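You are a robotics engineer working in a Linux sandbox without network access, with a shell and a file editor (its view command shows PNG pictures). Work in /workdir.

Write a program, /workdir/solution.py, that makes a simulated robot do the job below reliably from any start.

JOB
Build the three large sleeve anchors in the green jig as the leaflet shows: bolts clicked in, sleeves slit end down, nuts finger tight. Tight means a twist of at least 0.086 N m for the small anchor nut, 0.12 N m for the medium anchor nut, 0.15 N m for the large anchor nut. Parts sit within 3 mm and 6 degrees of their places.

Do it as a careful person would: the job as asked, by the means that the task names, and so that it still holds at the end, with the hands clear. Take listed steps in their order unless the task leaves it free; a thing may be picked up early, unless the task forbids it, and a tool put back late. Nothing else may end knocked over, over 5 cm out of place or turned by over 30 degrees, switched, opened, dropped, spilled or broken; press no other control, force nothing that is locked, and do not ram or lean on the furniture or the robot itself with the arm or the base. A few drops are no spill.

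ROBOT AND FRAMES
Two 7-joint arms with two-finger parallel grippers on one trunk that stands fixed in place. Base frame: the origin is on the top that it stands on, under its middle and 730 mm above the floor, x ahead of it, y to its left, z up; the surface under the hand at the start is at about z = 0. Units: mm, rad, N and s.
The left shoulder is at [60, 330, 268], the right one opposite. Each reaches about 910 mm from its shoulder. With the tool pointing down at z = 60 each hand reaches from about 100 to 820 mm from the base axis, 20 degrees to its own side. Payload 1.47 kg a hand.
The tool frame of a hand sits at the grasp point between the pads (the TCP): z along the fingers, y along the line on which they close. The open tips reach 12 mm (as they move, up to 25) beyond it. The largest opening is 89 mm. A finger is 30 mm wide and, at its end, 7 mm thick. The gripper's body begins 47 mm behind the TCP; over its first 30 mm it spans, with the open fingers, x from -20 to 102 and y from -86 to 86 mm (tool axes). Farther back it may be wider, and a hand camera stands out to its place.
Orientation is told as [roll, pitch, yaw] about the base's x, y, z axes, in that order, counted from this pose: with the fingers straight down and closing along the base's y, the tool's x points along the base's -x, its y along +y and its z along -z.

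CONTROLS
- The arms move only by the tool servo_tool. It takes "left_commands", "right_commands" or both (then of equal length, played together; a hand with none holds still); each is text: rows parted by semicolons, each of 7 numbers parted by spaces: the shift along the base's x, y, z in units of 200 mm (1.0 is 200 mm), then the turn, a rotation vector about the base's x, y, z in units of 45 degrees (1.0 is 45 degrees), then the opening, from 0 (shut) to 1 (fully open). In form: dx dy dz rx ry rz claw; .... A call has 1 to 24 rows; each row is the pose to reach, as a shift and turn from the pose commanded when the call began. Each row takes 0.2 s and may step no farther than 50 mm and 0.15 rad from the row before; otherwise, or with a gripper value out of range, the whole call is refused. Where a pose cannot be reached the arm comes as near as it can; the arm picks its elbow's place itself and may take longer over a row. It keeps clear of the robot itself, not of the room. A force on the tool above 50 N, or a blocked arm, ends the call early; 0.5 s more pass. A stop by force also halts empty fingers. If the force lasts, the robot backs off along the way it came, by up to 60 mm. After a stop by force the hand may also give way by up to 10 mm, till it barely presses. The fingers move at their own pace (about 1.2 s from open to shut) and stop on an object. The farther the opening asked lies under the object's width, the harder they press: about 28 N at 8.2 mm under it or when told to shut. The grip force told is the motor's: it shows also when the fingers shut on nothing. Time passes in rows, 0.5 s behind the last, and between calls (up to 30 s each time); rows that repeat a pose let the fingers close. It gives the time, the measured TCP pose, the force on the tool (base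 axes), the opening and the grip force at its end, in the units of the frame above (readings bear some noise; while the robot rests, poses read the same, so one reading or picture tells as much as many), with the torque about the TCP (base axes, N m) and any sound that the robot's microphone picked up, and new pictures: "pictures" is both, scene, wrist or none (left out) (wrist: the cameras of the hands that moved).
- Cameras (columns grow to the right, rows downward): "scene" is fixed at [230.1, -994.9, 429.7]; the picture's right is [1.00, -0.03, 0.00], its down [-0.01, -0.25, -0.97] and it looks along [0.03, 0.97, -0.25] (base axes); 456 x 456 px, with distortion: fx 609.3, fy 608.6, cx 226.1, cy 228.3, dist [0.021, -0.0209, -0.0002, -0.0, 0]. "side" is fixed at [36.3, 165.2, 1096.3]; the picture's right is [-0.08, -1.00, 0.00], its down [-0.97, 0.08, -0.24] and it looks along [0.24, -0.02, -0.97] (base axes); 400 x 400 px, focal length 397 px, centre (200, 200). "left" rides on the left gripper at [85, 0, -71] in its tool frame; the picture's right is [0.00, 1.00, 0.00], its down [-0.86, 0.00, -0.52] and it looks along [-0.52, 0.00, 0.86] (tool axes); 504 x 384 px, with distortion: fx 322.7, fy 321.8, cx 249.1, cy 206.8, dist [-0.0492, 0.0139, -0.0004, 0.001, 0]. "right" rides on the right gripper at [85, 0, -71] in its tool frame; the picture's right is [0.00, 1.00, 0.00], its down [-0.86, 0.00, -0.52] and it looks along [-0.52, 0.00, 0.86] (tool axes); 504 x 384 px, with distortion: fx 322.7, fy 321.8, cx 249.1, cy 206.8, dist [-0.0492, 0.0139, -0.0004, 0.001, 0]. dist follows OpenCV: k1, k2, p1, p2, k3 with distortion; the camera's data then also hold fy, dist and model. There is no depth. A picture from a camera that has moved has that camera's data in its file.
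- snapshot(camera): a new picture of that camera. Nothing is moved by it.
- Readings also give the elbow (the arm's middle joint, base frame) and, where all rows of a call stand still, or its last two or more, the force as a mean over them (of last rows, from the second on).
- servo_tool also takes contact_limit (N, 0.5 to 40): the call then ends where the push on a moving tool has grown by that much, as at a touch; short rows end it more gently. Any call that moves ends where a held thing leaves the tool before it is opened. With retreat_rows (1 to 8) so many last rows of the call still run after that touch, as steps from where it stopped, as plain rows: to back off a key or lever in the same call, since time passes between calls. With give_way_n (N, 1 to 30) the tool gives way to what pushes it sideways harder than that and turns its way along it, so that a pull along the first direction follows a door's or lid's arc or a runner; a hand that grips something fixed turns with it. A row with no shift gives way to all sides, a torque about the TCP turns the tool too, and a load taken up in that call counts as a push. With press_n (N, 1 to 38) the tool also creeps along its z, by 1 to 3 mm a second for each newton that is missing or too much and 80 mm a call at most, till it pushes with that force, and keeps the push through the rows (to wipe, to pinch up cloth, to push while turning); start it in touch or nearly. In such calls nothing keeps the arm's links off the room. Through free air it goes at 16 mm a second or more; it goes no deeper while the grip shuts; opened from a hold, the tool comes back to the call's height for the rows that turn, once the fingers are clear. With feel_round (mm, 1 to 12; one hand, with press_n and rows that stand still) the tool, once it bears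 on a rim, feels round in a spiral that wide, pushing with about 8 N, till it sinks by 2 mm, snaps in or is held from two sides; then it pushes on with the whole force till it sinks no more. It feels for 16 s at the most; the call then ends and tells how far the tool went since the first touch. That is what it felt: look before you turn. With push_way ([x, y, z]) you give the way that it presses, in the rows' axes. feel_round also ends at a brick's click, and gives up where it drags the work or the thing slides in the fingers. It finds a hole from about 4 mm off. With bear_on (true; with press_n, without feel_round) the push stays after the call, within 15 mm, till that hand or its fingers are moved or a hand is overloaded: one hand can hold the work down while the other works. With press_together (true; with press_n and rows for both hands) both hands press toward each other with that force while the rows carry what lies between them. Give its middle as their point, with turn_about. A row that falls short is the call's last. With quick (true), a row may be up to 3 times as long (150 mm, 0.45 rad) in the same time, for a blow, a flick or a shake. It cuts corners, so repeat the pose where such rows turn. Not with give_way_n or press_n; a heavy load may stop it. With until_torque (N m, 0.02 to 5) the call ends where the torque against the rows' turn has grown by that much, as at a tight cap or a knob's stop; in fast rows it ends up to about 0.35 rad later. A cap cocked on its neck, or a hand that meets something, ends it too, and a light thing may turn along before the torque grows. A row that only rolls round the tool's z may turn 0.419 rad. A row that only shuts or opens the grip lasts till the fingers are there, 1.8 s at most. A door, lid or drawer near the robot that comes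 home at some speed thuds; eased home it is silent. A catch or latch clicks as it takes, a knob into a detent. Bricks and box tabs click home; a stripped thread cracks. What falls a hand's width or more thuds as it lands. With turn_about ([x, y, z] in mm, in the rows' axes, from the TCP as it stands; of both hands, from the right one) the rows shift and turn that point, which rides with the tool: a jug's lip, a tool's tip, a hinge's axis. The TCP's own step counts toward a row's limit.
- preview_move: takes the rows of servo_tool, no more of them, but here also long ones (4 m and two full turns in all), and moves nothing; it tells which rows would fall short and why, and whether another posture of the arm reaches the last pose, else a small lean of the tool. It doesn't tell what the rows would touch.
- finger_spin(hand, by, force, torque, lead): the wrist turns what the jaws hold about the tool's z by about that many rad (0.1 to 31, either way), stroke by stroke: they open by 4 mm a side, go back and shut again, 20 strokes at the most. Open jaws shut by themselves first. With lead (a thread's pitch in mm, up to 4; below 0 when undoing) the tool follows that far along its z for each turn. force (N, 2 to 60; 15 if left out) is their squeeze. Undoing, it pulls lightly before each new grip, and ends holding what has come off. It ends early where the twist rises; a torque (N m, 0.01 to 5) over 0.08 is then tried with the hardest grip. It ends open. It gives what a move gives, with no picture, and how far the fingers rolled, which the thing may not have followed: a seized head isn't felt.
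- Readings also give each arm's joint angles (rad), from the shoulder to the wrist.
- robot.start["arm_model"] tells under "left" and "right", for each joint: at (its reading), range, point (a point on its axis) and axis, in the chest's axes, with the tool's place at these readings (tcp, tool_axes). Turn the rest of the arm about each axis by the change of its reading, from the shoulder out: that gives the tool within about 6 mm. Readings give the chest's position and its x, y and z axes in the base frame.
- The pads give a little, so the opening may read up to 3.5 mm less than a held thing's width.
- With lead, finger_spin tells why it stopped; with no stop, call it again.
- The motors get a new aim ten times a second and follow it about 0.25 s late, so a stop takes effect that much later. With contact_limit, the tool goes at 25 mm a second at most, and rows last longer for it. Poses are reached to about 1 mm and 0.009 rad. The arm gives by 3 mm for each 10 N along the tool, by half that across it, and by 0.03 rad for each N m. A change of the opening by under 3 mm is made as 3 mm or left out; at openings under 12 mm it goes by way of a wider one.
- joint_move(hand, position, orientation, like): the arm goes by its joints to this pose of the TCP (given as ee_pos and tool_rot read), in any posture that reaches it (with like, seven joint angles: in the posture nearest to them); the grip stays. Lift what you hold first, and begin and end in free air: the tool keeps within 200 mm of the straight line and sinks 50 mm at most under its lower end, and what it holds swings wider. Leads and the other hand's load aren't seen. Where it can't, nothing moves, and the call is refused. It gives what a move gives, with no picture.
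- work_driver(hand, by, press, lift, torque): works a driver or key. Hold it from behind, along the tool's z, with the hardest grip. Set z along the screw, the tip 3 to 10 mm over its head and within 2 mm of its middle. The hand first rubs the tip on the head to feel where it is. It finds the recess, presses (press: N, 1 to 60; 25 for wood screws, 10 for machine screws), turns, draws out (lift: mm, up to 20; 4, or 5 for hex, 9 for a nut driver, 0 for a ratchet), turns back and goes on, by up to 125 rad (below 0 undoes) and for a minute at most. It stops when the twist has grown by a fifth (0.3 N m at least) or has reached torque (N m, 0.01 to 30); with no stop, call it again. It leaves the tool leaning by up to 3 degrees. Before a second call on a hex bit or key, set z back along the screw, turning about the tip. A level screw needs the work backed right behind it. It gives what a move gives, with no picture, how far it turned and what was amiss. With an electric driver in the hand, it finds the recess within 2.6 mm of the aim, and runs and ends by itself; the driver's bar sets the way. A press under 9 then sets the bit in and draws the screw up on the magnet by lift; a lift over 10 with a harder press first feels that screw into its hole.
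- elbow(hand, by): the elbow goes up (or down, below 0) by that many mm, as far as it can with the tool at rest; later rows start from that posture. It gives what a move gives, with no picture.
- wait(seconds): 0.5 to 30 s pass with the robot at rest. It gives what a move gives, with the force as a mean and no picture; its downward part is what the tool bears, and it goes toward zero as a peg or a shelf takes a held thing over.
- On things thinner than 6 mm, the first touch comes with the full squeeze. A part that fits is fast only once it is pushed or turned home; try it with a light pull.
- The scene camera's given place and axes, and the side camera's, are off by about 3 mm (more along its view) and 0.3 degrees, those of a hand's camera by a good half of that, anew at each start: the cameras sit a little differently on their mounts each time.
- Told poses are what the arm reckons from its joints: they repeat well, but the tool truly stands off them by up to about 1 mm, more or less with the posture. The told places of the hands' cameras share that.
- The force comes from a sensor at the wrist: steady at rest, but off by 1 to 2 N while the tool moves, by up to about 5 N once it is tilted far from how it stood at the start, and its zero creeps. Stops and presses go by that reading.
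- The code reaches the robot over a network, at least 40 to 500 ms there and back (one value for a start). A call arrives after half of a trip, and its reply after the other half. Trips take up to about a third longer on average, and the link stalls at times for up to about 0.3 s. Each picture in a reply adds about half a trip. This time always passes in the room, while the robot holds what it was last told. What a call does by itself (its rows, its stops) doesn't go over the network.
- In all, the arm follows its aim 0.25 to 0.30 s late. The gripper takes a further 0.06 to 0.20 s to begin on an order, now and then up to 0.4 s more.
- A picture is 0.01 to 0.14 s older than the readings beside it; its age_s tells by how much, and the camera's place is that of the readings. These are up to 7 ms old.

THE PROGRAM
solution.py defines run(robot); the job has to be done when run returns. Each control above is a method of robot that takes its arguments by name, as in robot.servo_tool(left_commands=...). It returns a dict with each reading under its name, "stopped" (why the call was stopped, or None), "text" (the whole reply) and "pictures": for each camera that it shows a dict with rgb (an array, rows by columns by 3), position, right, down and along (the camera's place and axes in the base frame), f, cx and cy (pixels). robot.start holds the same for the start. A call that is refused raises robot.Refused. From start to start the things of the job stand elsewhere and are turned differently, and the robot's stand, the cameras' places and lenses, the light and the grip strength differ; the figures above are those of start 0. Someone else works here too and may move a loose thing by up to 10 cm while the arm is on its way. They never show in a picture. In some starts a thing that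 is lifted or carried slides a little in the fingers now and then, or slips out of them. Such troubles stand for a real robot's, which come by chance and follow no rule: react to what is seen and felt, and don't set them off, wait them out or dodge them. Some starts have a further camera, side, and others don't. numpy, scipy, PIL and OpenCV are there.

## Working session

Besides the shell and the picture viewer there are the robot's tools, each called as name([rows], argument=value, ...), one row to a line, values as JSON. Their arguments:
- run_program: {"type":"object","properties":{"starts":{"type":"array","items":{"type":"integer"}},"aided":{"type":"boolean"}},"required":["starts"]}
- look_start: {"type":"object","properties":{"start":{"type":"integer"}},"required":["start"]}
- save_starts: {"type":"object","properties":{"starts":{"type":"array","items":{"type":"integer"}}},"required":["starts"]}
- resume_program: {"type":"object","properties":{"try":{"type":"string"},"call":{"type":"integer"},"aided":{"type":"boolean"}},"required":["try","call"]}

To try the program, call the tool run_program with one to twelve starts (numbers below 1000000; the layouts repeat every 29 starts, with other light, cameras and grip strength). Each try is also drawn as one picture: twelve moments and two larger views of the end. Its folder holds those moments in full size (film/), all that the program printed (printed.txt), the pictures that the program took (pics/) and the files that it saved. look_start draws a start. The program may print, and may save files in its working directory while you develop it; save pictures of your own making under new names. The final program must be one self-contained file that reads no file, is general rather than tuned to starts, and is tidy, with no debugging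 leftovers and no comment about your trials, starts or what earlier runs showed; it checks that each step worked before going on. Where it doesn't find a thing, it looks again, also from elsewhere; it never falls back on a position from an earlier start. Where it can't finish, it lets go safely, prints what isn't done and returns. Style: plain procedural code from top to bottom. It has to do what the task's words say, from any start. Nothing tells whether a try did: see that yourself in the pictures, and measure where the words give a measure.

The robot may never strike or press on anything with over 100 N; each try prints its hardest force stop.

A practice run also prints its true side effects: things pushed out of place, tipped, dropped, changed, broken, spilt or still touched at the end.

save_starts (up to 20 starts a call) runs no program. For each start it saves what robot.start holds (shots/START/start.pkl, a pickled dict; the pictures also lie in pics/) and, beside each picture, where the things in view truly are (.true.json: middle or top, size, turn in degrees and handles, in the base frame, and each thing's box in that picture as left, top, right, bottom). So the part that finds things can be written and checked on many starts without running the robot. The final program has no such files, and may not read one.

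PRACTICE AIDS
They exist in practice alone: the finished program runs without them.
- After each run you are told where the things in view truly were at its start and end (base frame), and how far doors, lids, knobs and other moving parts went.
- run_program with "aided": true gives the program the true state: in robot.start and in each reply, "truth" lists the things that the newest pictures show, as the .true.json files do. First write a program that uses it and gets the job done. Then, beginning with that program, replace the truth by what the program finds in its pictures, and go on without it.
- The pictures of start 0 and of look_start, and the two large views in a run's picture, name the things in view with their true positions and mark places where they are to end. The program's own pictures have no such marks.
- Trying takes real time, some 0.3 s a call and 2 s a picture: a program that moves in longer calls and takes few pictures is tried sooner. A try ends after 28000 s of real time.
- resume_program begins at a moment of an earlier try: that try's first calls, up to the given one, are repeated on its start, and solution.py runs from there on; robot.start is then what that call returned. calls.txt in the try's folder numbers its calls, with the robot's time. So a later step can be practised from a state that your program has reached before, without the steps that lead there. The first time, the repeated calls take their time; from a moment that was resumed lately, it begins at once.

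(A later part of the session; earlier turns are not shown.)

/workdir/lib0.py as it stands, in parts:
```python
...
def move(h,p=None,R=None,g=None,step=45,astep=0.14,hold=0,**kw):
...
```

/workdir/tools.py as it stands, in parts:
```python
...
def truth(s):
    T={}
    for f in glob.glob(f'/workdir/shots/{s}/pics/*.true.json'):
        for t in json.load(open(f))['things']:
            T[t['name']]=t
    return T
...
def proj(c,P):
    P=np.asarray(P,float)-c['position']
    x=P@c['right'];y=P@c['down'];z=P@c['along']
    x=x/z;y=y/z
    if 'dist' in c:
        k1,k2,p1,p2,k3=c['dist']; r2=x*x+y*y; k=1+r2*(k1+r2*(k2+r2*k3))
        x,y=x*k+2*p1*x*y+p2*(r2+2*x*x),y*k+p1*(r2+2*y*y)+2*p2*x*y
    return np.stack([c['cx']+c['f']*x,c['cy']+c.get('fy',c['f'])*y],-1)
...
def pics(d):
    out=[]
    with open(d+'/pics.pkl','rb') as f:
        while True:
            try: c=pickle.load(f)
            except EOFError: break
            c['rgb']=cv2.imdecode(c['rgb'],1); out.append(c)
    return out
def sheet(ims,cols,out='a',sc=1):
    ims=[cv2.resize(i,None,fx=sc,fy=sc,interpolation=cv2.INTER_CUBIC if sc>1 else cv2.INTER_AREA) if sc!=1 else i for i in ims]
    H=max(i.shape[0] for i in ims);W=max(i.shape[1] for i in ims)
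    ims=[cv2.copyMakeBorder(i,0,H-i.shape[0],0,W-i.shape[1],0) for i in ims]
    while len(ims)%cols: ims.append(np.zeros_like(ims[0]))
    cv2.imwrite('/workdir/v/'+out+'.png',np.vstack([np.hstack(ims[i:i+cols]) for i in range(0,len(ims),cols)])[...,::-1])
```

View /workdir/v/a.png

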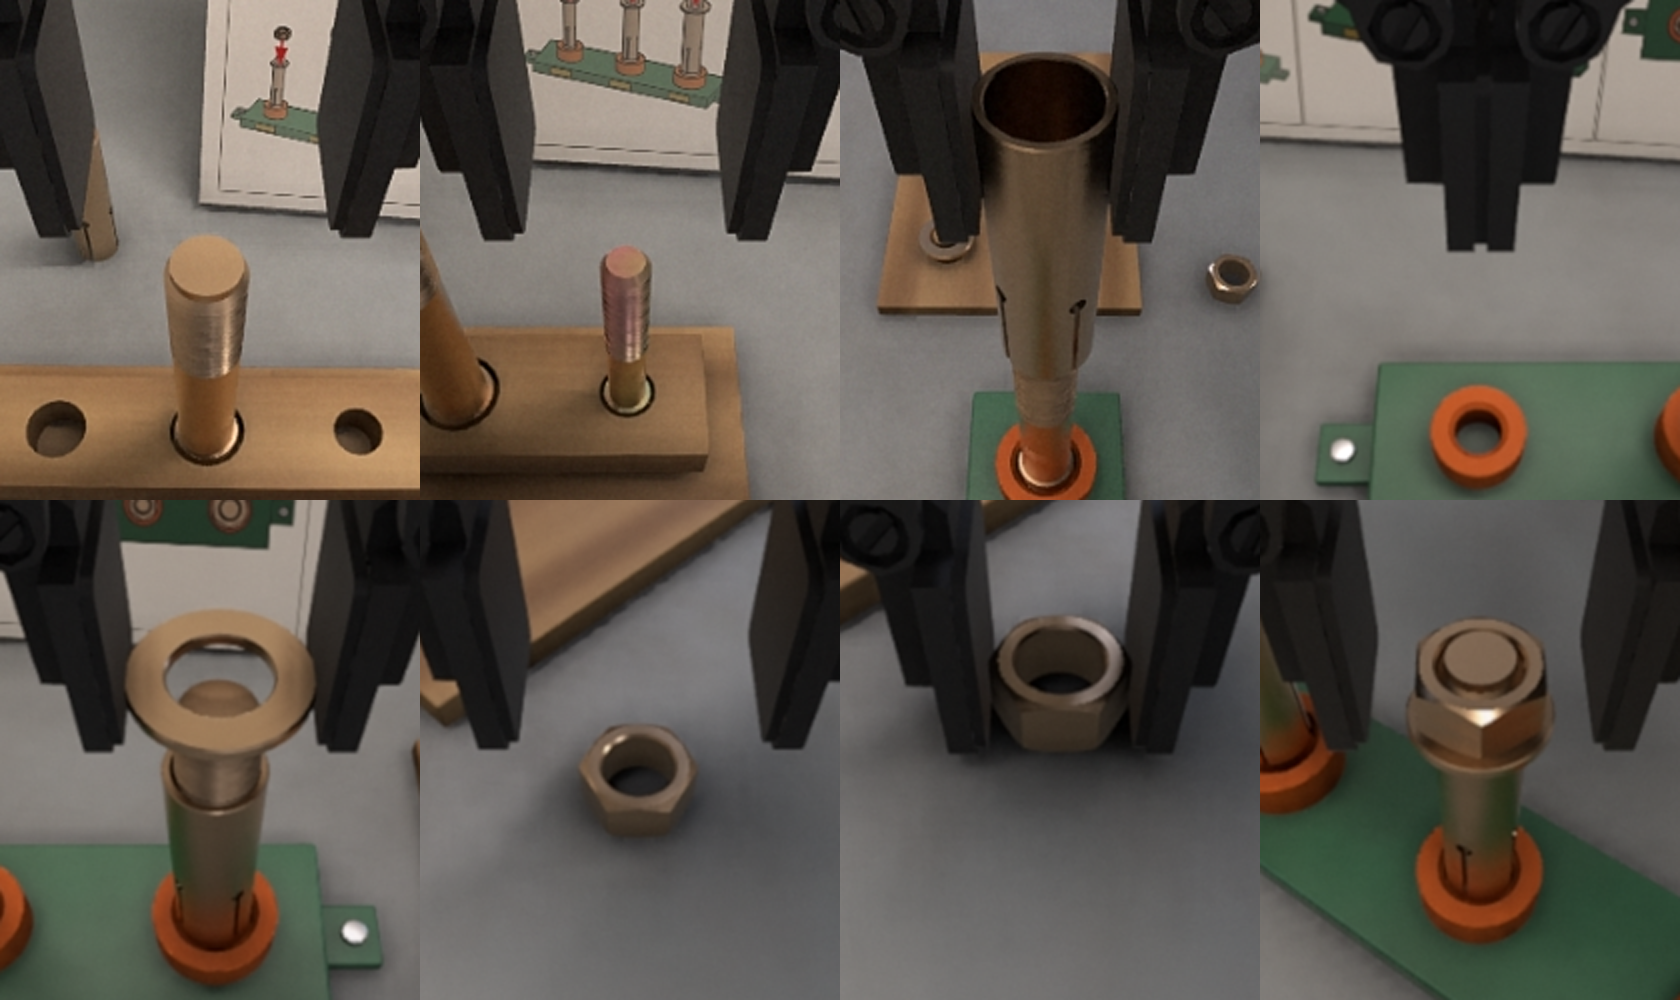

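```bash
mkdir -p /workdir/p && cd /workdir/p && cat > 01_head.py <<'EOF'
"""Build three sleeve anchors in the green jig: bolts, then sleeves, washers and nuts.

Things are found by matching their outlines to the edges in the hand cameras' pictures.
A thing is a dict with its name, its shape, the middle of its foot (p) and its axes (R).
Units are mm, rad and N, in the base frame.
"""
import cv2
import numpy as np
from scipy.optimize import least_squares
from scipy.spatial.transform import Rotation

HANDS = ("left", "right")
SIZES = ("large", "medium", "small")
UP = np.array([0.0, 0.0, 1.0])
FINGERS_DOWN = np.diag([-1.0, 1.0, -1.0])
FULL_OPENING = 89.0

THREAD = {"small": 12.0, "medium": 16.0, "large": 20.0}
PITCH = {"small": 1.75, "medium": 2.0, "large": 2.5}
CONE = {"small": 17.0, "medium": 21.0, "large": 26.0}
WIDTH = {"bolt": THREAD,
         "sleeve": {"small": 16.0, "medium": 20.0, "large": 25.0},
         "washer": {"small": 24.0, "medium": 30.0, "large": 37.0},
         "nut": {"small": 19.0, "medium": 24.0, "large": 30.0}}
HEIGHT = {"bolt": {"small": 90.0, "medium": 105.0, "large": 120.0},
          "sleeve": {"small": 58.0, "medium": 70.0, "large": 82.0},
          "washer": {"small": 3.0, "medium": 3.0, "large": 3.0},
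          "nut": {"small": 10.0, "medium": 13.0, "large": 16.0}}
SEAT_PLACE = {"small": 85.0, "medium": 0.0, "large": -85.0}
SEAT_WIDTH = {"small": 33.5, "medium": 37.5, "large": 43.0}
PLATE_TOP, SEAT_TOP, BOARD_TOP, RACK_TOP = 14.0, 30.0, 9.0, 29.0

state = {}


EOF
cat > 02_geom.py <<'EOF'
# ---------------------------------------------------------------- geometry

def turn(vector):
    return Rotation.from_rotvec(vector).as_matrix()


def turn_vector(matrix):
    return Rotation.from_matrix(matrix).as_rotvec()


def wrap(angle, middle=0.0):
    return (angle - middle + np.pi) % (2 * np.pi) - np.pi + middle


def heading(vector):
    return np.arctan2(vector[1], vector[0])


def level(angle):
    """The level unit vector with this heading."""
    return np.array([np.cos(angle), np.sin(angle), 0.0])


def swing_between(a, b):
    """The shortest turn that takes the unit vector a to b."""
    axis = np.cross(a, b)
    return axis / max(np.linalg.norm(axis), 1e-9) * np.arctan2(np.linalg.norm(axis), a @ b)


def attitude(yaw, lean=(0, 0, 0)):
    """The axes of a tool that points down at this yaw and is then leant."""
    return turn(lean) @ turn(yaw * UP) @ FINGERS_DOWN


def yaw_and_lean(R):
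    lean = swing_between(-UP, R[:, 2])
    return heading((turn(-lean) @ R @ FINGERS_DOWN)[:, 0]), lean


def box(x0, x1, y0, y1, z0, z1):
    return "prism", np.array([[x0, y0], [x1, y0], [x1, y1], [x0, y1]], float), z0, z1


def rod(x, y, width, z0, z1, bore=0.0):
    return "round", np.array([x, y, width / 2, width / 2, bore / 2]), z0, z1


def part_shape(kind, size):
    """Solids in the part's own frame; z runs from its foot to its top."""
    width, height, thread = WIDTH[kind][size], HEIGHT[kind][size], THREAD[size]
    if kind == "bolt":
        cone = "round", np.array([0, 0, CONE[size] / 2, width / 2, 0]), 0.0, 24.0
        return [cone, rod(0, 0, width, 24.0, height - 0.05 * width)]
    if kind == "nut":
        corners = np.array([level(a)[:2] for a in np.radians(np.arange(30, 390, 60))]) * width / np.sqrt(3)
        return [("prism", corners, 0.03 * width, height - 0.03 * width), rod(0, 0, 0, 0, height, thread + 0.6)]
    return [rod(0, 0, width, 0, height, thread + 1)]


def make_thing(name, shape, p=(0, 0, 0), yaw=0.0):
    return {"name": name, "shape": shape, "p": np.array(p, float), "R": turn(yaw * UP)}


def make_part(kind, size, p=(0, 0, 0), yaw=0.0):
    return dict(make_thing(f"{size} {kind}", part_shape(kind, size), p, yaw), kind=kind, size=size,
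                width=WIDTH[kind][size], height=HEIGHT[kind][size])


def middle(thing):
    return thing["p"] + thing["R"][:, 2] * thing.get("height", 0) / 2


def segment(a, b, spacing):
    """Points along a straight edge, with the edge's direction at each."""
    length = np.linalg.norm(b - a)
    count = int(np.clip(length / spacing, 2, 24))
    along = (np.arange(count)[:, None] + 0.5) / count
    return np.hstack([a + (b - a) * along, np.tile((b - a) / length, (count, 1))])


def prism_edges(corners, z0, z1, eye):
    edges = []
    sides = np.roll(corners, -1, 0) - corners
    facing = sides[:, 1] * (eye[0] - corners[:, 0]) > sides[:, 0] * (eye[1] - corners[:, 1])
    for i, (corner, side) in enumerate(zip(corners, sides)):
        for z, open_end in ((z0, eye[2] < z0), (z1, eye[2] > z1)):
            if open_end or facing[i]:
                edges.append(segment(np.append(corner, z), np.append(corner + side, z), 2.5))
        if facing[i] != facing[i - 1]:
            edges.append(segment(np.append(corner, z0), np.append(corner, z1), 4.0))
    return edges


def round_edges(numbers, z0, z1, eye):
    x, y, r0, r1, bore = numbers
    angles = np.arange(28) * np.pi / 14
    out = np.stack([np.cos(angles), np.sin(angles), 0 * angles], 1)
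    around = np.cross(UP, out)
    sight = eye[:2] - (x, y)
    edges = []
    for z, other, radius, open_end in ((z0, z1, r0, eye[2] < z0), (z1, z0, r1, eye[2] > z1)):
        if radius:
            rim = np.hstack([(x, y, z) + radius * out, around])
            edges.append(rim[open_end | (out[:, :2] @ sight > radius)])
        if bore:
            rim = np.hstack([(x, y, z) + bore * out, around])
            through = bore * out[:, :2] + (sight - bore * out[:, :2]) * (other - z) / (eye[2] - z + 1e-9)
            edges.append(rim[open_end | (np.hypot(*through.T) < bore) & (abs(eye[2] - z) > z1 - z0)])
    if r0 and np.hypot(*sight) > 1.5 * r0:
        for sign in (-1, 1):
            side = level(heading(sight) + sign * np.arccos(r1 / np.hypot(*sight)))
            edges.append(segment((x, y, z0) + r0 * side, (x, y, z1) + r1 * side, 4.0))
    return edges


def outline(thing, eye):
    """Points on the edges that a camera at eye sees of a thing, and the edges' directions."""
    p, R = thing["p"], thing["R"]
    edges = []
    for form, numbers, z0, z1 in thing["shape"]:
        edges += (prism_edges if form == "prism" else round_edges)(numbers, z0, z1, (eye - p) @ R)
    edges = np.vstack(edges)
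    edges = edges[edges[:, 2] >= thing.get("hidden_below", -1e9)]
    return p + edges[:, :3] @ R.T, edges[:, 3:] @ R.T


def distance_to(thing, points):
    """How far points lie outside a thing (below 0 inside it)."""
    local = (points - thing["p"]) @ thing["R"]
    nearest = np.full(local.shape[:-1], np.inf)
    for form, numbers, z0, z1 in thing["shape"]:
        if form == "prism":
            sides = np.roll(numbers, -1, 0) - numbers
            normals = sides[:, ::-1] * (1, -1) / np.hypot(*sides.T)[:, None]
            across = (local[..., :2] @ normals.T - (numbers * normals).sum(1)).max(-1)
        else:
            across = np.hypot(local[..., 0] - numbers[0], local[..., 1] - numbers[1]) - numbers[2]
        along = np.maximum(z0 - local[..., 2], local[..., 2] - z1)
        outside = np.hypot(np.maximum(across, 0), np.maximum(along, 0))
        nearest = np.minimum(nearest, outside + np.minimum(np.maximum(across, along), 0))
    return nearest


def tip_reach(opening):
    """How far the fingertips stand beyond the tool's centre point."""
    return np.interp(opening, [0, 8, 22, 36, 53, 89], [24.5, 25.2, 25.4, 24.6, 22.5, 12.8])


EOF
cat > 04_vision.py <<'EOF'
# ---------------------------------------------------------------- pictures

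def edge_field(rgb, blur):
    """Per pixel: how clearly an edge runs there, as a vector at twice its normal's angle."""
    image = cv2.GaussianBlur(np.sqrt(rgb.astype(np.float32) + 8), (0, 0), blur)
    gx, gy = cv2.Sobel(image, -1, 1, 0), cv2.Sobel(image, -1, 0, 1)
    xx, yy, xy = (gx * gx).sum(2), (gy * gy).sum(2), (gx * gy).sum(2)
    energy = xx + yy
    scale = (energy + cv2.GaussianBlur(energy, (0, 0), 2 * blur + 1)) / 2 + NOISE / blur ** 2
    return np.dstack([(xx - yy) / scale, 2 * xy / scale])
NOISE = 0.5


def project(view, points):
    local = (points - view["eye"]) @ view["axes"].T
    return view["centre"] + view["focal"] * local[..., :2] / np.maximum(local[..., 2:], 1.0)


def pick(image, pixels):
    """The image's values at these pixels; 0 outside it."""
    pixels = np.clip(pixels, -10, 2000).astype(np.float32)
    return cv2.remap(image, pixels.reshape(-1, pixels.shape[-2], 2), None, cv2.INTER_LINEAR)


def apply_mount(view, mount):
    """Set where the camera stood, given the error of its mount (shift and turn, camera axes)."""
    view["eye"] = view["told_eye"] + mount[:3] @ view["told_axes"]
    view["axes"] = turn(mount[3:]) @ view["told_axes"]
    return view


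def finger_boxes(opening):
    """Boxes round the fingers and their links, in the tool frame."""
    gap, tip = opening / 2, tip_reach(opening)
    steps = ((10, 7.5, tip - 9, tip), (15, 7.5, tip - 22, tip - 9), (15, 14, tip - 48, tip - 22), (18, 41, -77, tip - 48))
    return [box(-half, half, *sorted((side * gap, side * (gap + thick))), z0, z1)
            for half, thick, z0, z1 in steps for side in (-1, 1)]


def make_view(picture, hand, tool, opening):
    focal = np.array([picture["f"], picture.get("fy", picture["f"])])
    centre = np.array([picture["cx"], picture["cy"]])
    lens = np.array([[focal[0], 0, centre[0]], [0, focal[1], centre[1]], [0, 0, 1]])
    size = picture["rgb"].shape[1::-1]
    maps = cv2.initUndistortRectifyMap(lens, np.array(picture.get("dist", np.zeros(5)), float), None, lens, size, cv2.CV_32FC1)
    view = {"hand": hand, "tool": tool, "focal": focal, "centre": centre, "told_eye": np.array(picture["position"], float),
            "told_axes": np.array([picture[key] for key in ("right", "down", "along")], float),
            "rgb": cv2.remap(picture["rgb"], *maps, cv2.INTER_CUBIC, borderMode=cv2.BORDER_REPLICATE)}
    apply_mount(view, state["mount"][hand])
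    fingers = np.zeros(size[::-1], np.uint8)
    for _, corners, z0, z1 in finger_boxes(opening):
        points = tool[0] + np.array([[*corner, z] for corner in corners for z in (z0, z1)]) @ tool[1].T
        cv2.fillConvexPoly(fingers, cv2.convexHull(project(view, points).astype(np.int32)), 1)
    free = cv2.remap(np.ones(size[::-1], np.uint8), *maps, cv2.INTER_NEAREST) > fingers
    view["free"] = cv2.erode(free.astype(np.float32), np.ones((7, 7)), borderValue=0)
    view["edges"] = [edge_field(view["rgb"], blur) for blur in (2.0, 0.8)]
    return view


def match(thing, views, moves, fine=True, masked=True):
    """How well a thing's outline meets the views' edges after each move (shift, turn about its middle)."""
    pivot = middle(thing)
    turns = turn(moves[:, 3:])
    total, count, full = np.zeros(len(moves)), np.zeros(len(moves)), 1
    for view in views:
        points, directions = outline(thing, view["eye"])
        moved = (points - pivot) @ turns.transpose(0, 2, 1) + (pivot + moves[:, None, :3])
        pixels = project(view, moved)
        along = project(view, moved + directions @ turns.transpose(0, 2, 1)) - pixels
        u, v = along[..., 0], along[..., 1]
        field = pick(view["edges"][fine], pixels)
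        seen = pick(view["free"], pixels) if masked else np.ones_like(u)
        total += (seen * (field[..., 0] * (v * v - u * u) - 2 * field[..., 1] * u * v) / (u * u + v * v + 1e-9)).sum(1)
        count += seen.sum(1)
        full = len(points)
    return total / np.maximum(count, 0.7 * full)


def moved_by(thing, move):
    pivot, R = middle(thing), turn(move[3:])
    return dict(thing, p=pivot + move[:3] + R @ (thing["p"] - pivot), R=R @ thing["R"])


def showing(views, point, most=6):
    """The nearest views that show a point."""
    clear = [view for view in views if pick(view["free"], project(view, point[None]))[0, 0] > 0.5]
    return sorted(clear, key=lambda view: np.linalg.norm(view["eye"] - point))[:most]


def fit(thing, views, freedoms, rounds=12, masked=True):
    """Move a thing within its freedoms (rows of likely shift and turn) till its outline matches best."""
    freedoms = np.array([row for row in freedoms if np.any(row)])
    random = np.random.default_rng(0)
    spread, offset = np.eye(len(freedoms)), np.zeros(len(freedoms))
    for step in range(rounds):
        tries = random.standard_normal((40 * len(freedoms), len(freedoms))) @ spread.T
        scores = match(thing, views, tries @ freedoms, step >= rounds // 4, masked)
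        best = tries[np.argsort(0.004 * ((offset + tries) ** 2).sum(1) - scores)[:len(tries) // 8]]
        thing = moved_by(thing, best.mean(0) @ freedoms)
        offset += best.mean(0)
        scatter = 0.7 * np.cov(best.T) + 0.15 * np.outer(best.mean(0), best.mean(0)) + 0.15 * spread @ spread.T
        spread = np.linalg.cholesky(scatter)
    return dict(thing, score=match(thing, views, np.zeros((1, 6)), True, masked)[0])


EOF
cat > /workdir/dev.py <<'EOF'
import glob,sys,os,pickle,time
from tools import *
for f in sorted(glob.glob('/workdir/p/0*.py')): exec(compile(open(f).read(),f,'exec'))
state['mount']={h:np.zeros(6) for h in HANDS}
def views_of(run,tag=None):
    out=[]
    for c in pics(run):
        if c['hand'] in HANDS and (tag is None or c['tag']==tag):
            v=make_view(c,c['hand'],c['pose'],c['width']); v['tag']=c['tag']; v['truth']=c.get('truth'); out.append(v)
    return out
NAMES={'bolt':'cone bolt','sleeve':'slit sleeve','washer':'anchor washer','nut':'anchor nut'}
def true_part(T,kind,size):
    t=T[f'{size} {NAMES[kind]}']; p=make_part(kind,size,[*t['centre'][:2],t['foot_top_z'][0]],np.radians(t['yaw'])); p['tilt']=t['tilt']; p['c']=np.array(t['centre']); return p
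def draw(v,things,at=None,half=40,sc=5,col=(0,255,255)):
    im=v['rgb']; o=np.zeros(2)
    if at is not None:
        o=np.round(project(v,np.array(at,float)))-half
        im=cv2.warpAffine(im,np.array([[1,0,-o[0]],[0,1,-o[1]]]),(2*half,2*half))
    im=cv2.resize(im,None,fx=sc,fy=sc,interpolation=cv2.INTER_CUBIC)
    for t in things:
        for q in (project(v,outline(t,v['eye'])[0])-o+0.5)*sc-0.5:
            if abs(q).max()<1e4: cv2.circle(im,(int(round(q[0])),int(round(q[1]))),1,col,-1)
    return im[::-1,::-1].copy()
EOF
cd /workdir && cat > t1.py <<'EOF'
from dev import *
V=views_of('runs/010_start0'); T=truth(0)
ims=[]
for kind in ('nut','sleeve','washer','bolt'):
    for size in SIZES:
        p=true_part(T,kind,size)
        if kind=='bolt': p['hidden_below']=21
        vs=showing(V,middle(p))
        t=time.time(); q=fit(p,vs,np.diag([2,2,1,0,0,0.2*(kind=='nut')]))
        print(p['name'],len(vs),np.round(q['p']-p['p'],1),round(q['score'],2),round(time.time()-t,2))
        ims+= [draw(v,[q],middle(q),half=30 if kind in('nut','washer') else 50,sc=5 if kind in('nut','washer') else 3) for v in vs[:2]]
sheet(ims,6)
v=V[4]; im=v['rgb'].copy(); im[v['free']<0.5,0]=150
v=V[20]; im2=v['rgb'].copy(); im2[v['free']<0.5,0]=150
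v=V[22]; im3=v['rgb'].copy(); im3[v['free']<0.5,0]=150
sheet([im,im2,im3],3,'b')
EOF
python3 t1.py
```

```text
large nut 6 [-1.9 -1.9  0.3] 0.32 0.13
medium nut 3 [-0.8  2.6  0.8] 0.76 0.07
small nut 6 [ 1.1  0.3 -1.5] 0.64 0.12
large sleeve 6 [ 2.  -0.1 -0.6] 0.73 0.11
medium sleeve 6 [ 0.4  0.8 -0.5] 0.73 0.1
small sleeve 6 [-0.2  2.3 -1.2] 0.46 0.09
large washer 4 [ 1.  -0.9 -0.9] 0.94 0.06
medium washer 5 [ 1.9 -2.3  1.1] 0.74 0.07
small washer 4 [ 1.8 -2.9  1.6] 0.79 0.06
large bolt 5 [ 0.2 -1.5 -0.6] 0.38 0.1
medium bolt 4 [-0.  -0.4 -0.5] 0.38 0.08
small bolt 6 [ 0.8 -1.  -1.5] 0.34 0.1
```

View /workdir/v/a.png

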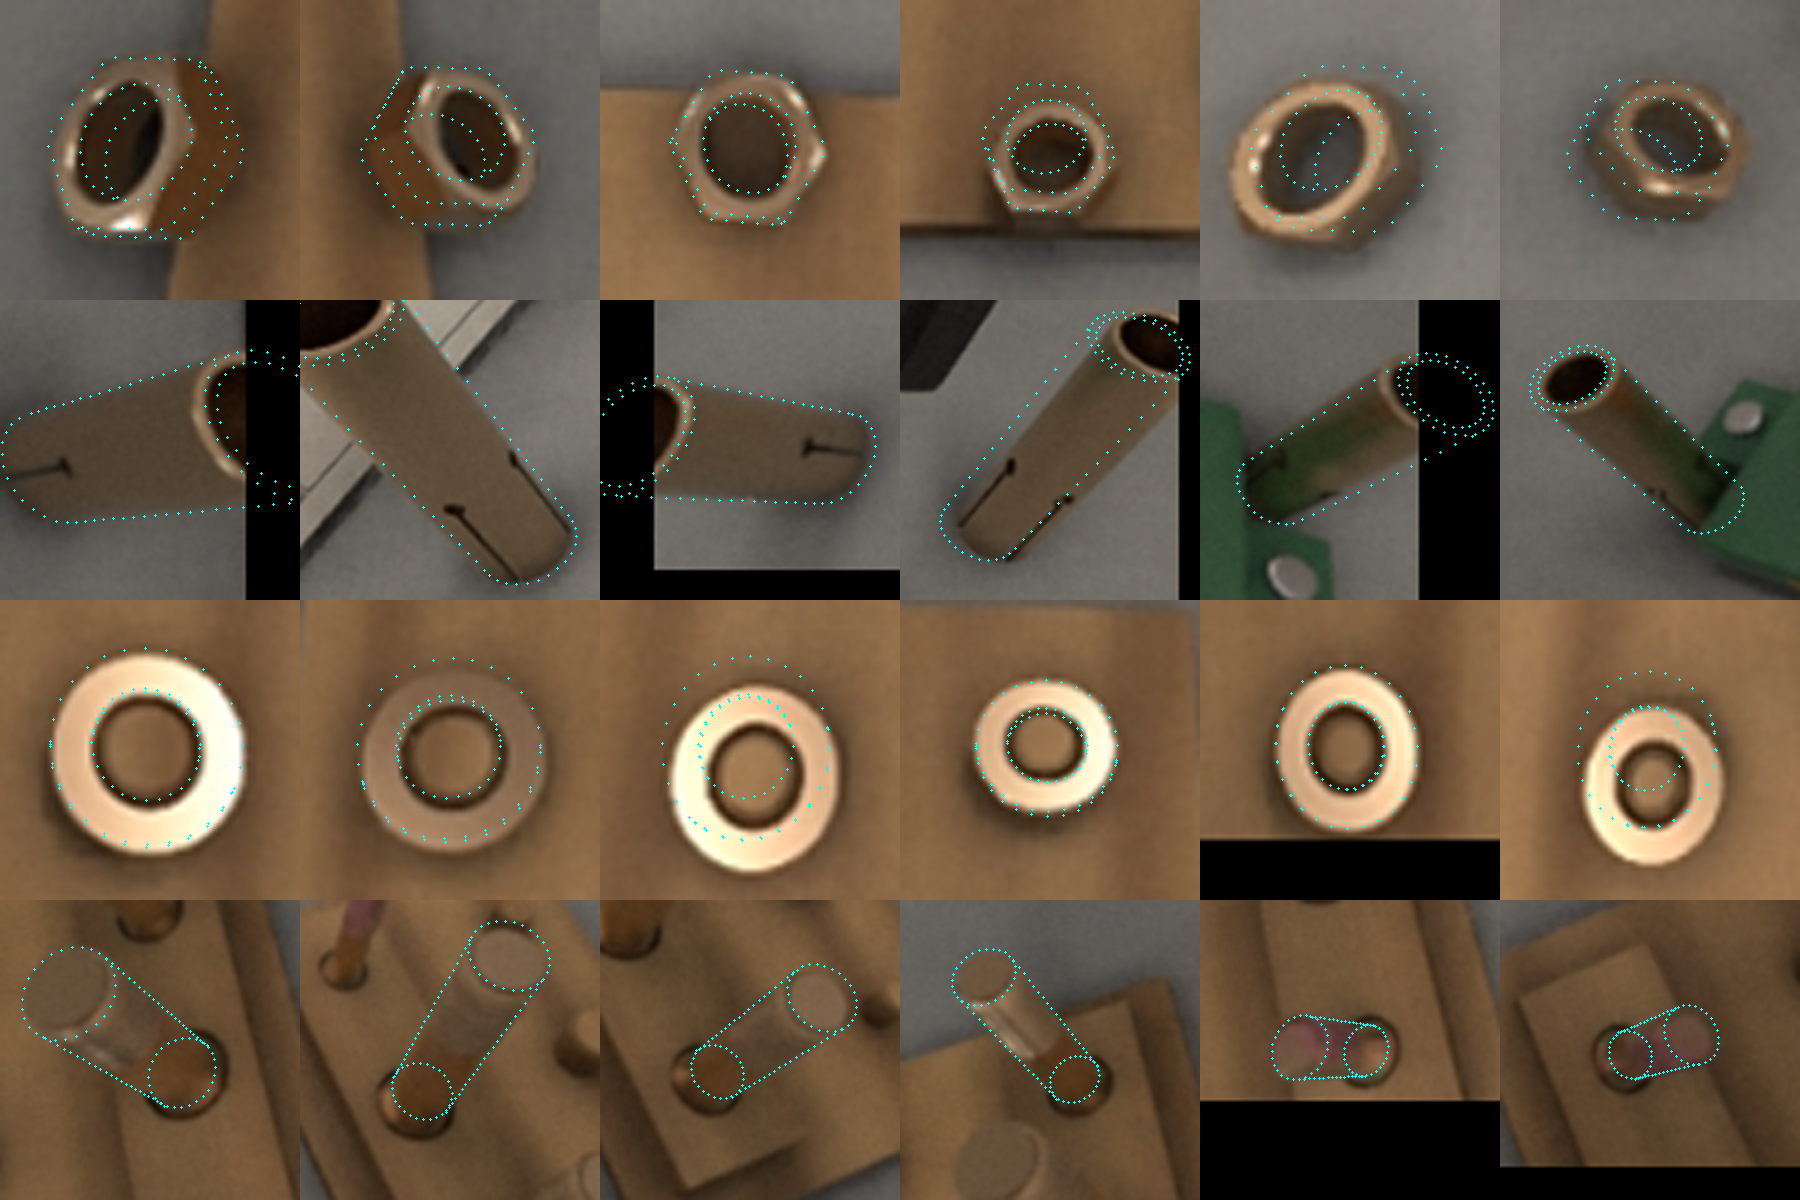

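View /workdir/v/b.png

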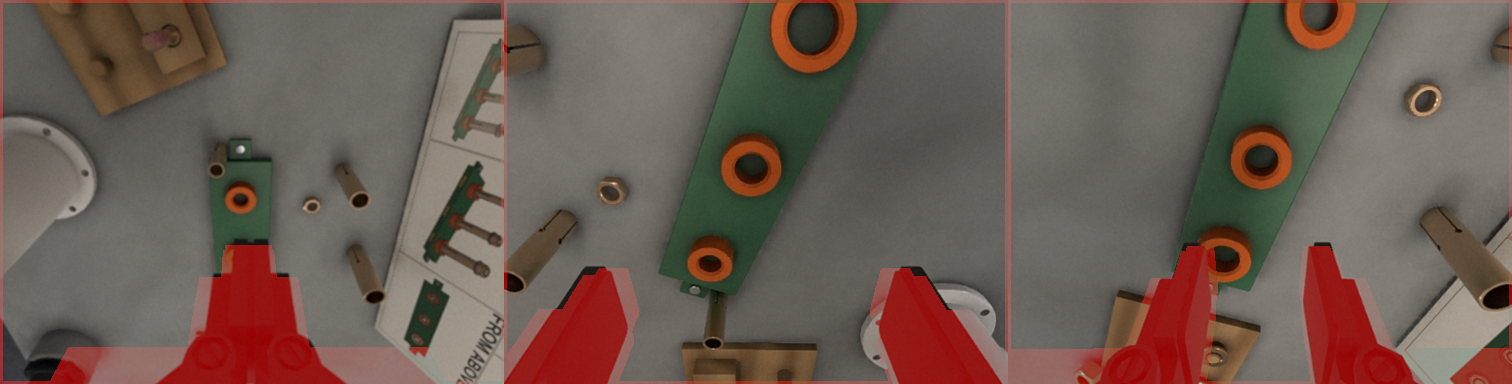

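```bash
cd /workdir && python3 - <<'EOF'
import re
s=open('p/04_vision.py').read()
s=s.replace("steps = ((10, 7.5, tip - 9, tip), (15, 7.5, tip - 22, tip - 9), (15, 14, tip - 48, tip - 22), (18, 41, -77, tip - 48))","steps = ((15, 7.5, tip - 22, tip), (15, 14, tip - 48, tip - 22), (18, 41, -77, tip - 48))")
open('p/04_vision.py','w').write(s)
EOF
cat > t2.py <<'EOF'
from dev import *
JY={0:220,8:220,15:320}
def seat(size,p): return make_thing('seat',[rod(0,0,SEAT_WIDTH[size],-16,0)],p)
for s in (0,8,15):
    V=views_of(f'runs/010_start{s}')
    for h in HANDS:
        obs=[]
        for v in V:
            if v['hand']!=h: continue
            for size in SIZES:
                t=seat(size,[290,JY[s]+SEAT_PLACE[size],30])
                ring=t['p']+np.array([level(a)*25 for a in np.arange(8)*np.pi/4])
                if pick(v['free'],project(v,ring)).min()<0.5 or np.linalg.norm(v['eye']-t['p'])>450: continue
                q=fit(t,[v],np.diag([2.5,2.5,0,0,0,0]))
                obs.append((v,size,project(v,q['p']),q['score'],q['p']-t['p']))
        def res(x,obs):
            out=[]
            for v,size,uv,sc,d in obs:
                apply_mount(v,x[:6]*[1,1,1,.001,.001,.001])
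                P=np.array([290,JY[s],30])+x[6:9]+SEAT_PLACE[size]*level(np.pi/2+x[9]*.001)
                out.append((project(v,P)-uv)/0.3)
            return np.concatenate(out+[x[:6]/[2,2,2,4,4,4],x[8:9]/1])
        for name,ob in (('cal',[o for o in obs if o[0]['tag']=='cal']),('all',obs)):
            r=least_squares(res,np.zeros(10),args=(ob,))
            e=res(r.x,obs)[:-7].reshape(-1,2)*0.3
            c=np.array([o[0]['tag']=='cal' for o in obs])
            print(s,h,name,len(ob),np.round(r.x,1),'rms cal %.2f survey %.2f'%(np.sqrt((e[c]**2).mean()),np.sqrt((e[~c]**2).mean())),'score',np.round(np.mean([o[3] for o in ob]),2))
        if s==0:
            for o,ee in zip(obs,e): print('   ',o[0]['tag'],o[1],np.round(o[4][:2],1),np.round(ee,2),round(o[3],2),np.round(o[0]['told_eye']))
EOF
python3 t2.py
```

```text
0 left cal 9 [-0.6  0.5 -0.1  0.4  0.7  0.1  0.5 -0.4 -0.1  1.1] rms cal 0.14 survey 0.23 score 1.27
0 left all 16 [-0.6  0.8 -0.1 -0.6  1.1 -1.   0.6 -0.4 -0.1  0.1] rms cal 0.15 survey 0.16 score 1.27
    survey small [1.8 0.6] [-0.2   0.24] 1.21 [300. 486. 340.]
    survey medium [1.3 0.2] [ 0.12 -0.03] 1.26 [300. 336. 340.]
    survey small [1.3 0. ] [ 0.05 -0.04] 1.32 [300. 336. 340.]
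    survey large [ 1.5 -0.3] [-0.15 -0.43] 1.31 [300. 185. 340.]
    survey large [-0.2 -1. ] [ 0.1  -0.02] 1.28 [300.  14. 340.]
    survey medium [-0.2 -1. ] [0.02 0.11] 1.29 [299. 165. 340.]
    survey small [-0.2 -1.1] [0.13 0.03] 1.25 [299. 165. 340.]
    cal large [-0.2  0.4] [-0.02 -0.11] 1.27 [209. 189. 220.]
    cal medium [-0.5  0.1] [-0.1   0.22] 1.25 [209. 189. 220.]
    cal small [-0.6  0. ] [-0.24  0.17] 1.26 [209. 189. 220.]
    cal medium [ 0.2 -1.2] [ 0.17 -0.03] 1.26 [320. 138. 270.]
    cal small [ 0.1 -1.6] [0.14 0.18] 1.27 [320. 138. 270.]
    cal large [ 1.4 -0.9] [-0.12 -0.32] 1.3 [372. 240. 220.]
    cal medium [ 1.4 -0.8] [0.24 0.02] 1.28 [372. 240. 220.]
    cal small [ 1.4 -1.2] [-0.02  0.03] 1.29 [372. 240. 220.]
    cal medium [1.2 0.5] [-0.07  0.03] 1.25 [263. 298. 270.]
0 right cal 9 [ 1.1  1.6  4.3 -1.1  1.8  1.4  0.6 -0.1  0.7  1.4] rms cal 0.14 survey nan score 1.24
0 right all 9 [ 1.1  1.6  4.3 -1.1  1.8  1.4  0.6 -0.1  0.7  1.4] rms cal 0.14 survey nan score 1.24
    cal medium [ 2.  -1.7] [-0.13  0.3 ] 1.19 [323. 137. 220.]
    cal small [1.9 0.3] [ 0.05 -0.07] 1.26 [323. 137. 220.]
    cal large [ 2.3 -0.1] [-0.04 -0.06] 1.32 [368. 252. 270.]
    cal medium [2.4 1.4] [0.03 0.1 ] 1.24 [368. 252. 270.]
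    cal small [2.3 2.7] [0.08 0.08] 1.24 [368. 252. 270.]
    cal medium [-0.8  1.3] [ 0.26 -0.08] 1.17 [260. 297. 220.]
    cal large [-0.9 -2.6] [-0.03 -0.24] 1.28 [211. 186. 270.]
    cal medium [-1.3 -1.3] [-0.18  0.16] 1.22 [211. 186. 270.]
    cal small [-1.   0.2] [-0.07 -0.2 ] 1.28 [211. 186. 270.]
8 left cal 9 [-0.2  0.8 -0.3  0.5  1.6  0.9 -0.2 -0.2 -0.2  2.5] rms cal 0.12 survey 0.30 score 1.3
8 left all 16 [-0.7  0.9 -0.2 -0.4 -0.6 -0.2 -0.2 -0.2 -0.2  2. ] rms cal 0.15 survey 0.14 score 1.3
8 right cal 9 [ 2.2 -1.1 -1.  -2.6 -1.3  0.4  0.  -0.3 -0.1  0.9] rms cal 0.16 survey nan score 1.31
8 right all 9 [ 2.2 -1.1 -1.  -2.6 -1.3  0.4  0.  -0.3 -0.1  0.9] rms cal 0.16 survey nan score 1.31
15 left cal 11 [ 1.5 -0.7  0.9  3.1 -3.9 -1.7  0.1  0.3  0.3  2. ] rms cal 0.26 survey 0.28 score 1.26
15 left all 17 [ 1.8 -0.3  1.   1.3 -2.4 -3.1  0.1  0.3  0.3  0.2] rms cal 0.28 survey 0.13 score 1.26
15 right cal 9 [-0.9 -1.1  0.5  1.3 -0.3 -0.7 -1.   0.7  0.3  4.9] rms cal 0.14 survey nan score 1.32
15 right all 9 [-0.9 -1.1  0.5  1.3 -0.3 -0.7 -1.   0.7  0.3  4.9] rms cal 0.14 survey nan score 1.32/workdir/t2.py:27: RuntimeWarning: Mean of empty slice.
  print(s,h,name,len(ob),np.round(r.x,1),'rms cal %.2f survey %.2f'%(np.sqrt((e[c]**2).mean()),np.sqrt((e[~c]**2).mean())),'score',np.round(np.mean([o[3] for o in ob]),2))
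numpy/_core/_methods.py:144: RuntimeWarning: invalid value encountered in scalar divide
  ret = ret.dtype.type(ret / rcount)
```

```bash
cd /workdir && cat > t3.py <<'EOF'
from dev import *
V=views_of('runs/010_start0'); T=truth(0)
def rect(v,c,yaw,z,half=(130,90),res=0.35):
    X,Y=np.meshgrid(np.arange(-half[0],half[0],res),np.arange(-half[1],half[1],res))
    P=np.array([*c[:2],z])+X[...,None]*level(yaw)+Y[...,None]*level(yaw+np.pi/2)
    im=pick(v['rgb'],project(v,P)).copy()
    for k in range(-120,130,10):
        for l in range(-80,90,10):
            cv2.circle(im,(int((k+half[0])/res),int((l+half[1])/res)),2 if k%50==0 and l%50==0 else 1,(0,255,255) if k and l else (255,0,0),-1)
    return im
b=T['bolt and sleeve board']; w=T['nut and washer board']
vb=showing(V,np.array([*b['centre'][:2],20.])); vw=showing(V,np.array([*w['centre'][:2],20.]))
sheet([rect(vb[0],b['centre'],np.radians(b['yaw']),29),rect(vb[1],b['centre'],np.radians(b['yaw']),29),rect(vw[0],w['centre'],np.radians(w['yaw']),20),rect(vw[1],w['centre'],np.radians(w['yaw']),20)],2)
EOF
python3 t3.py
```

```text
(no output)
```

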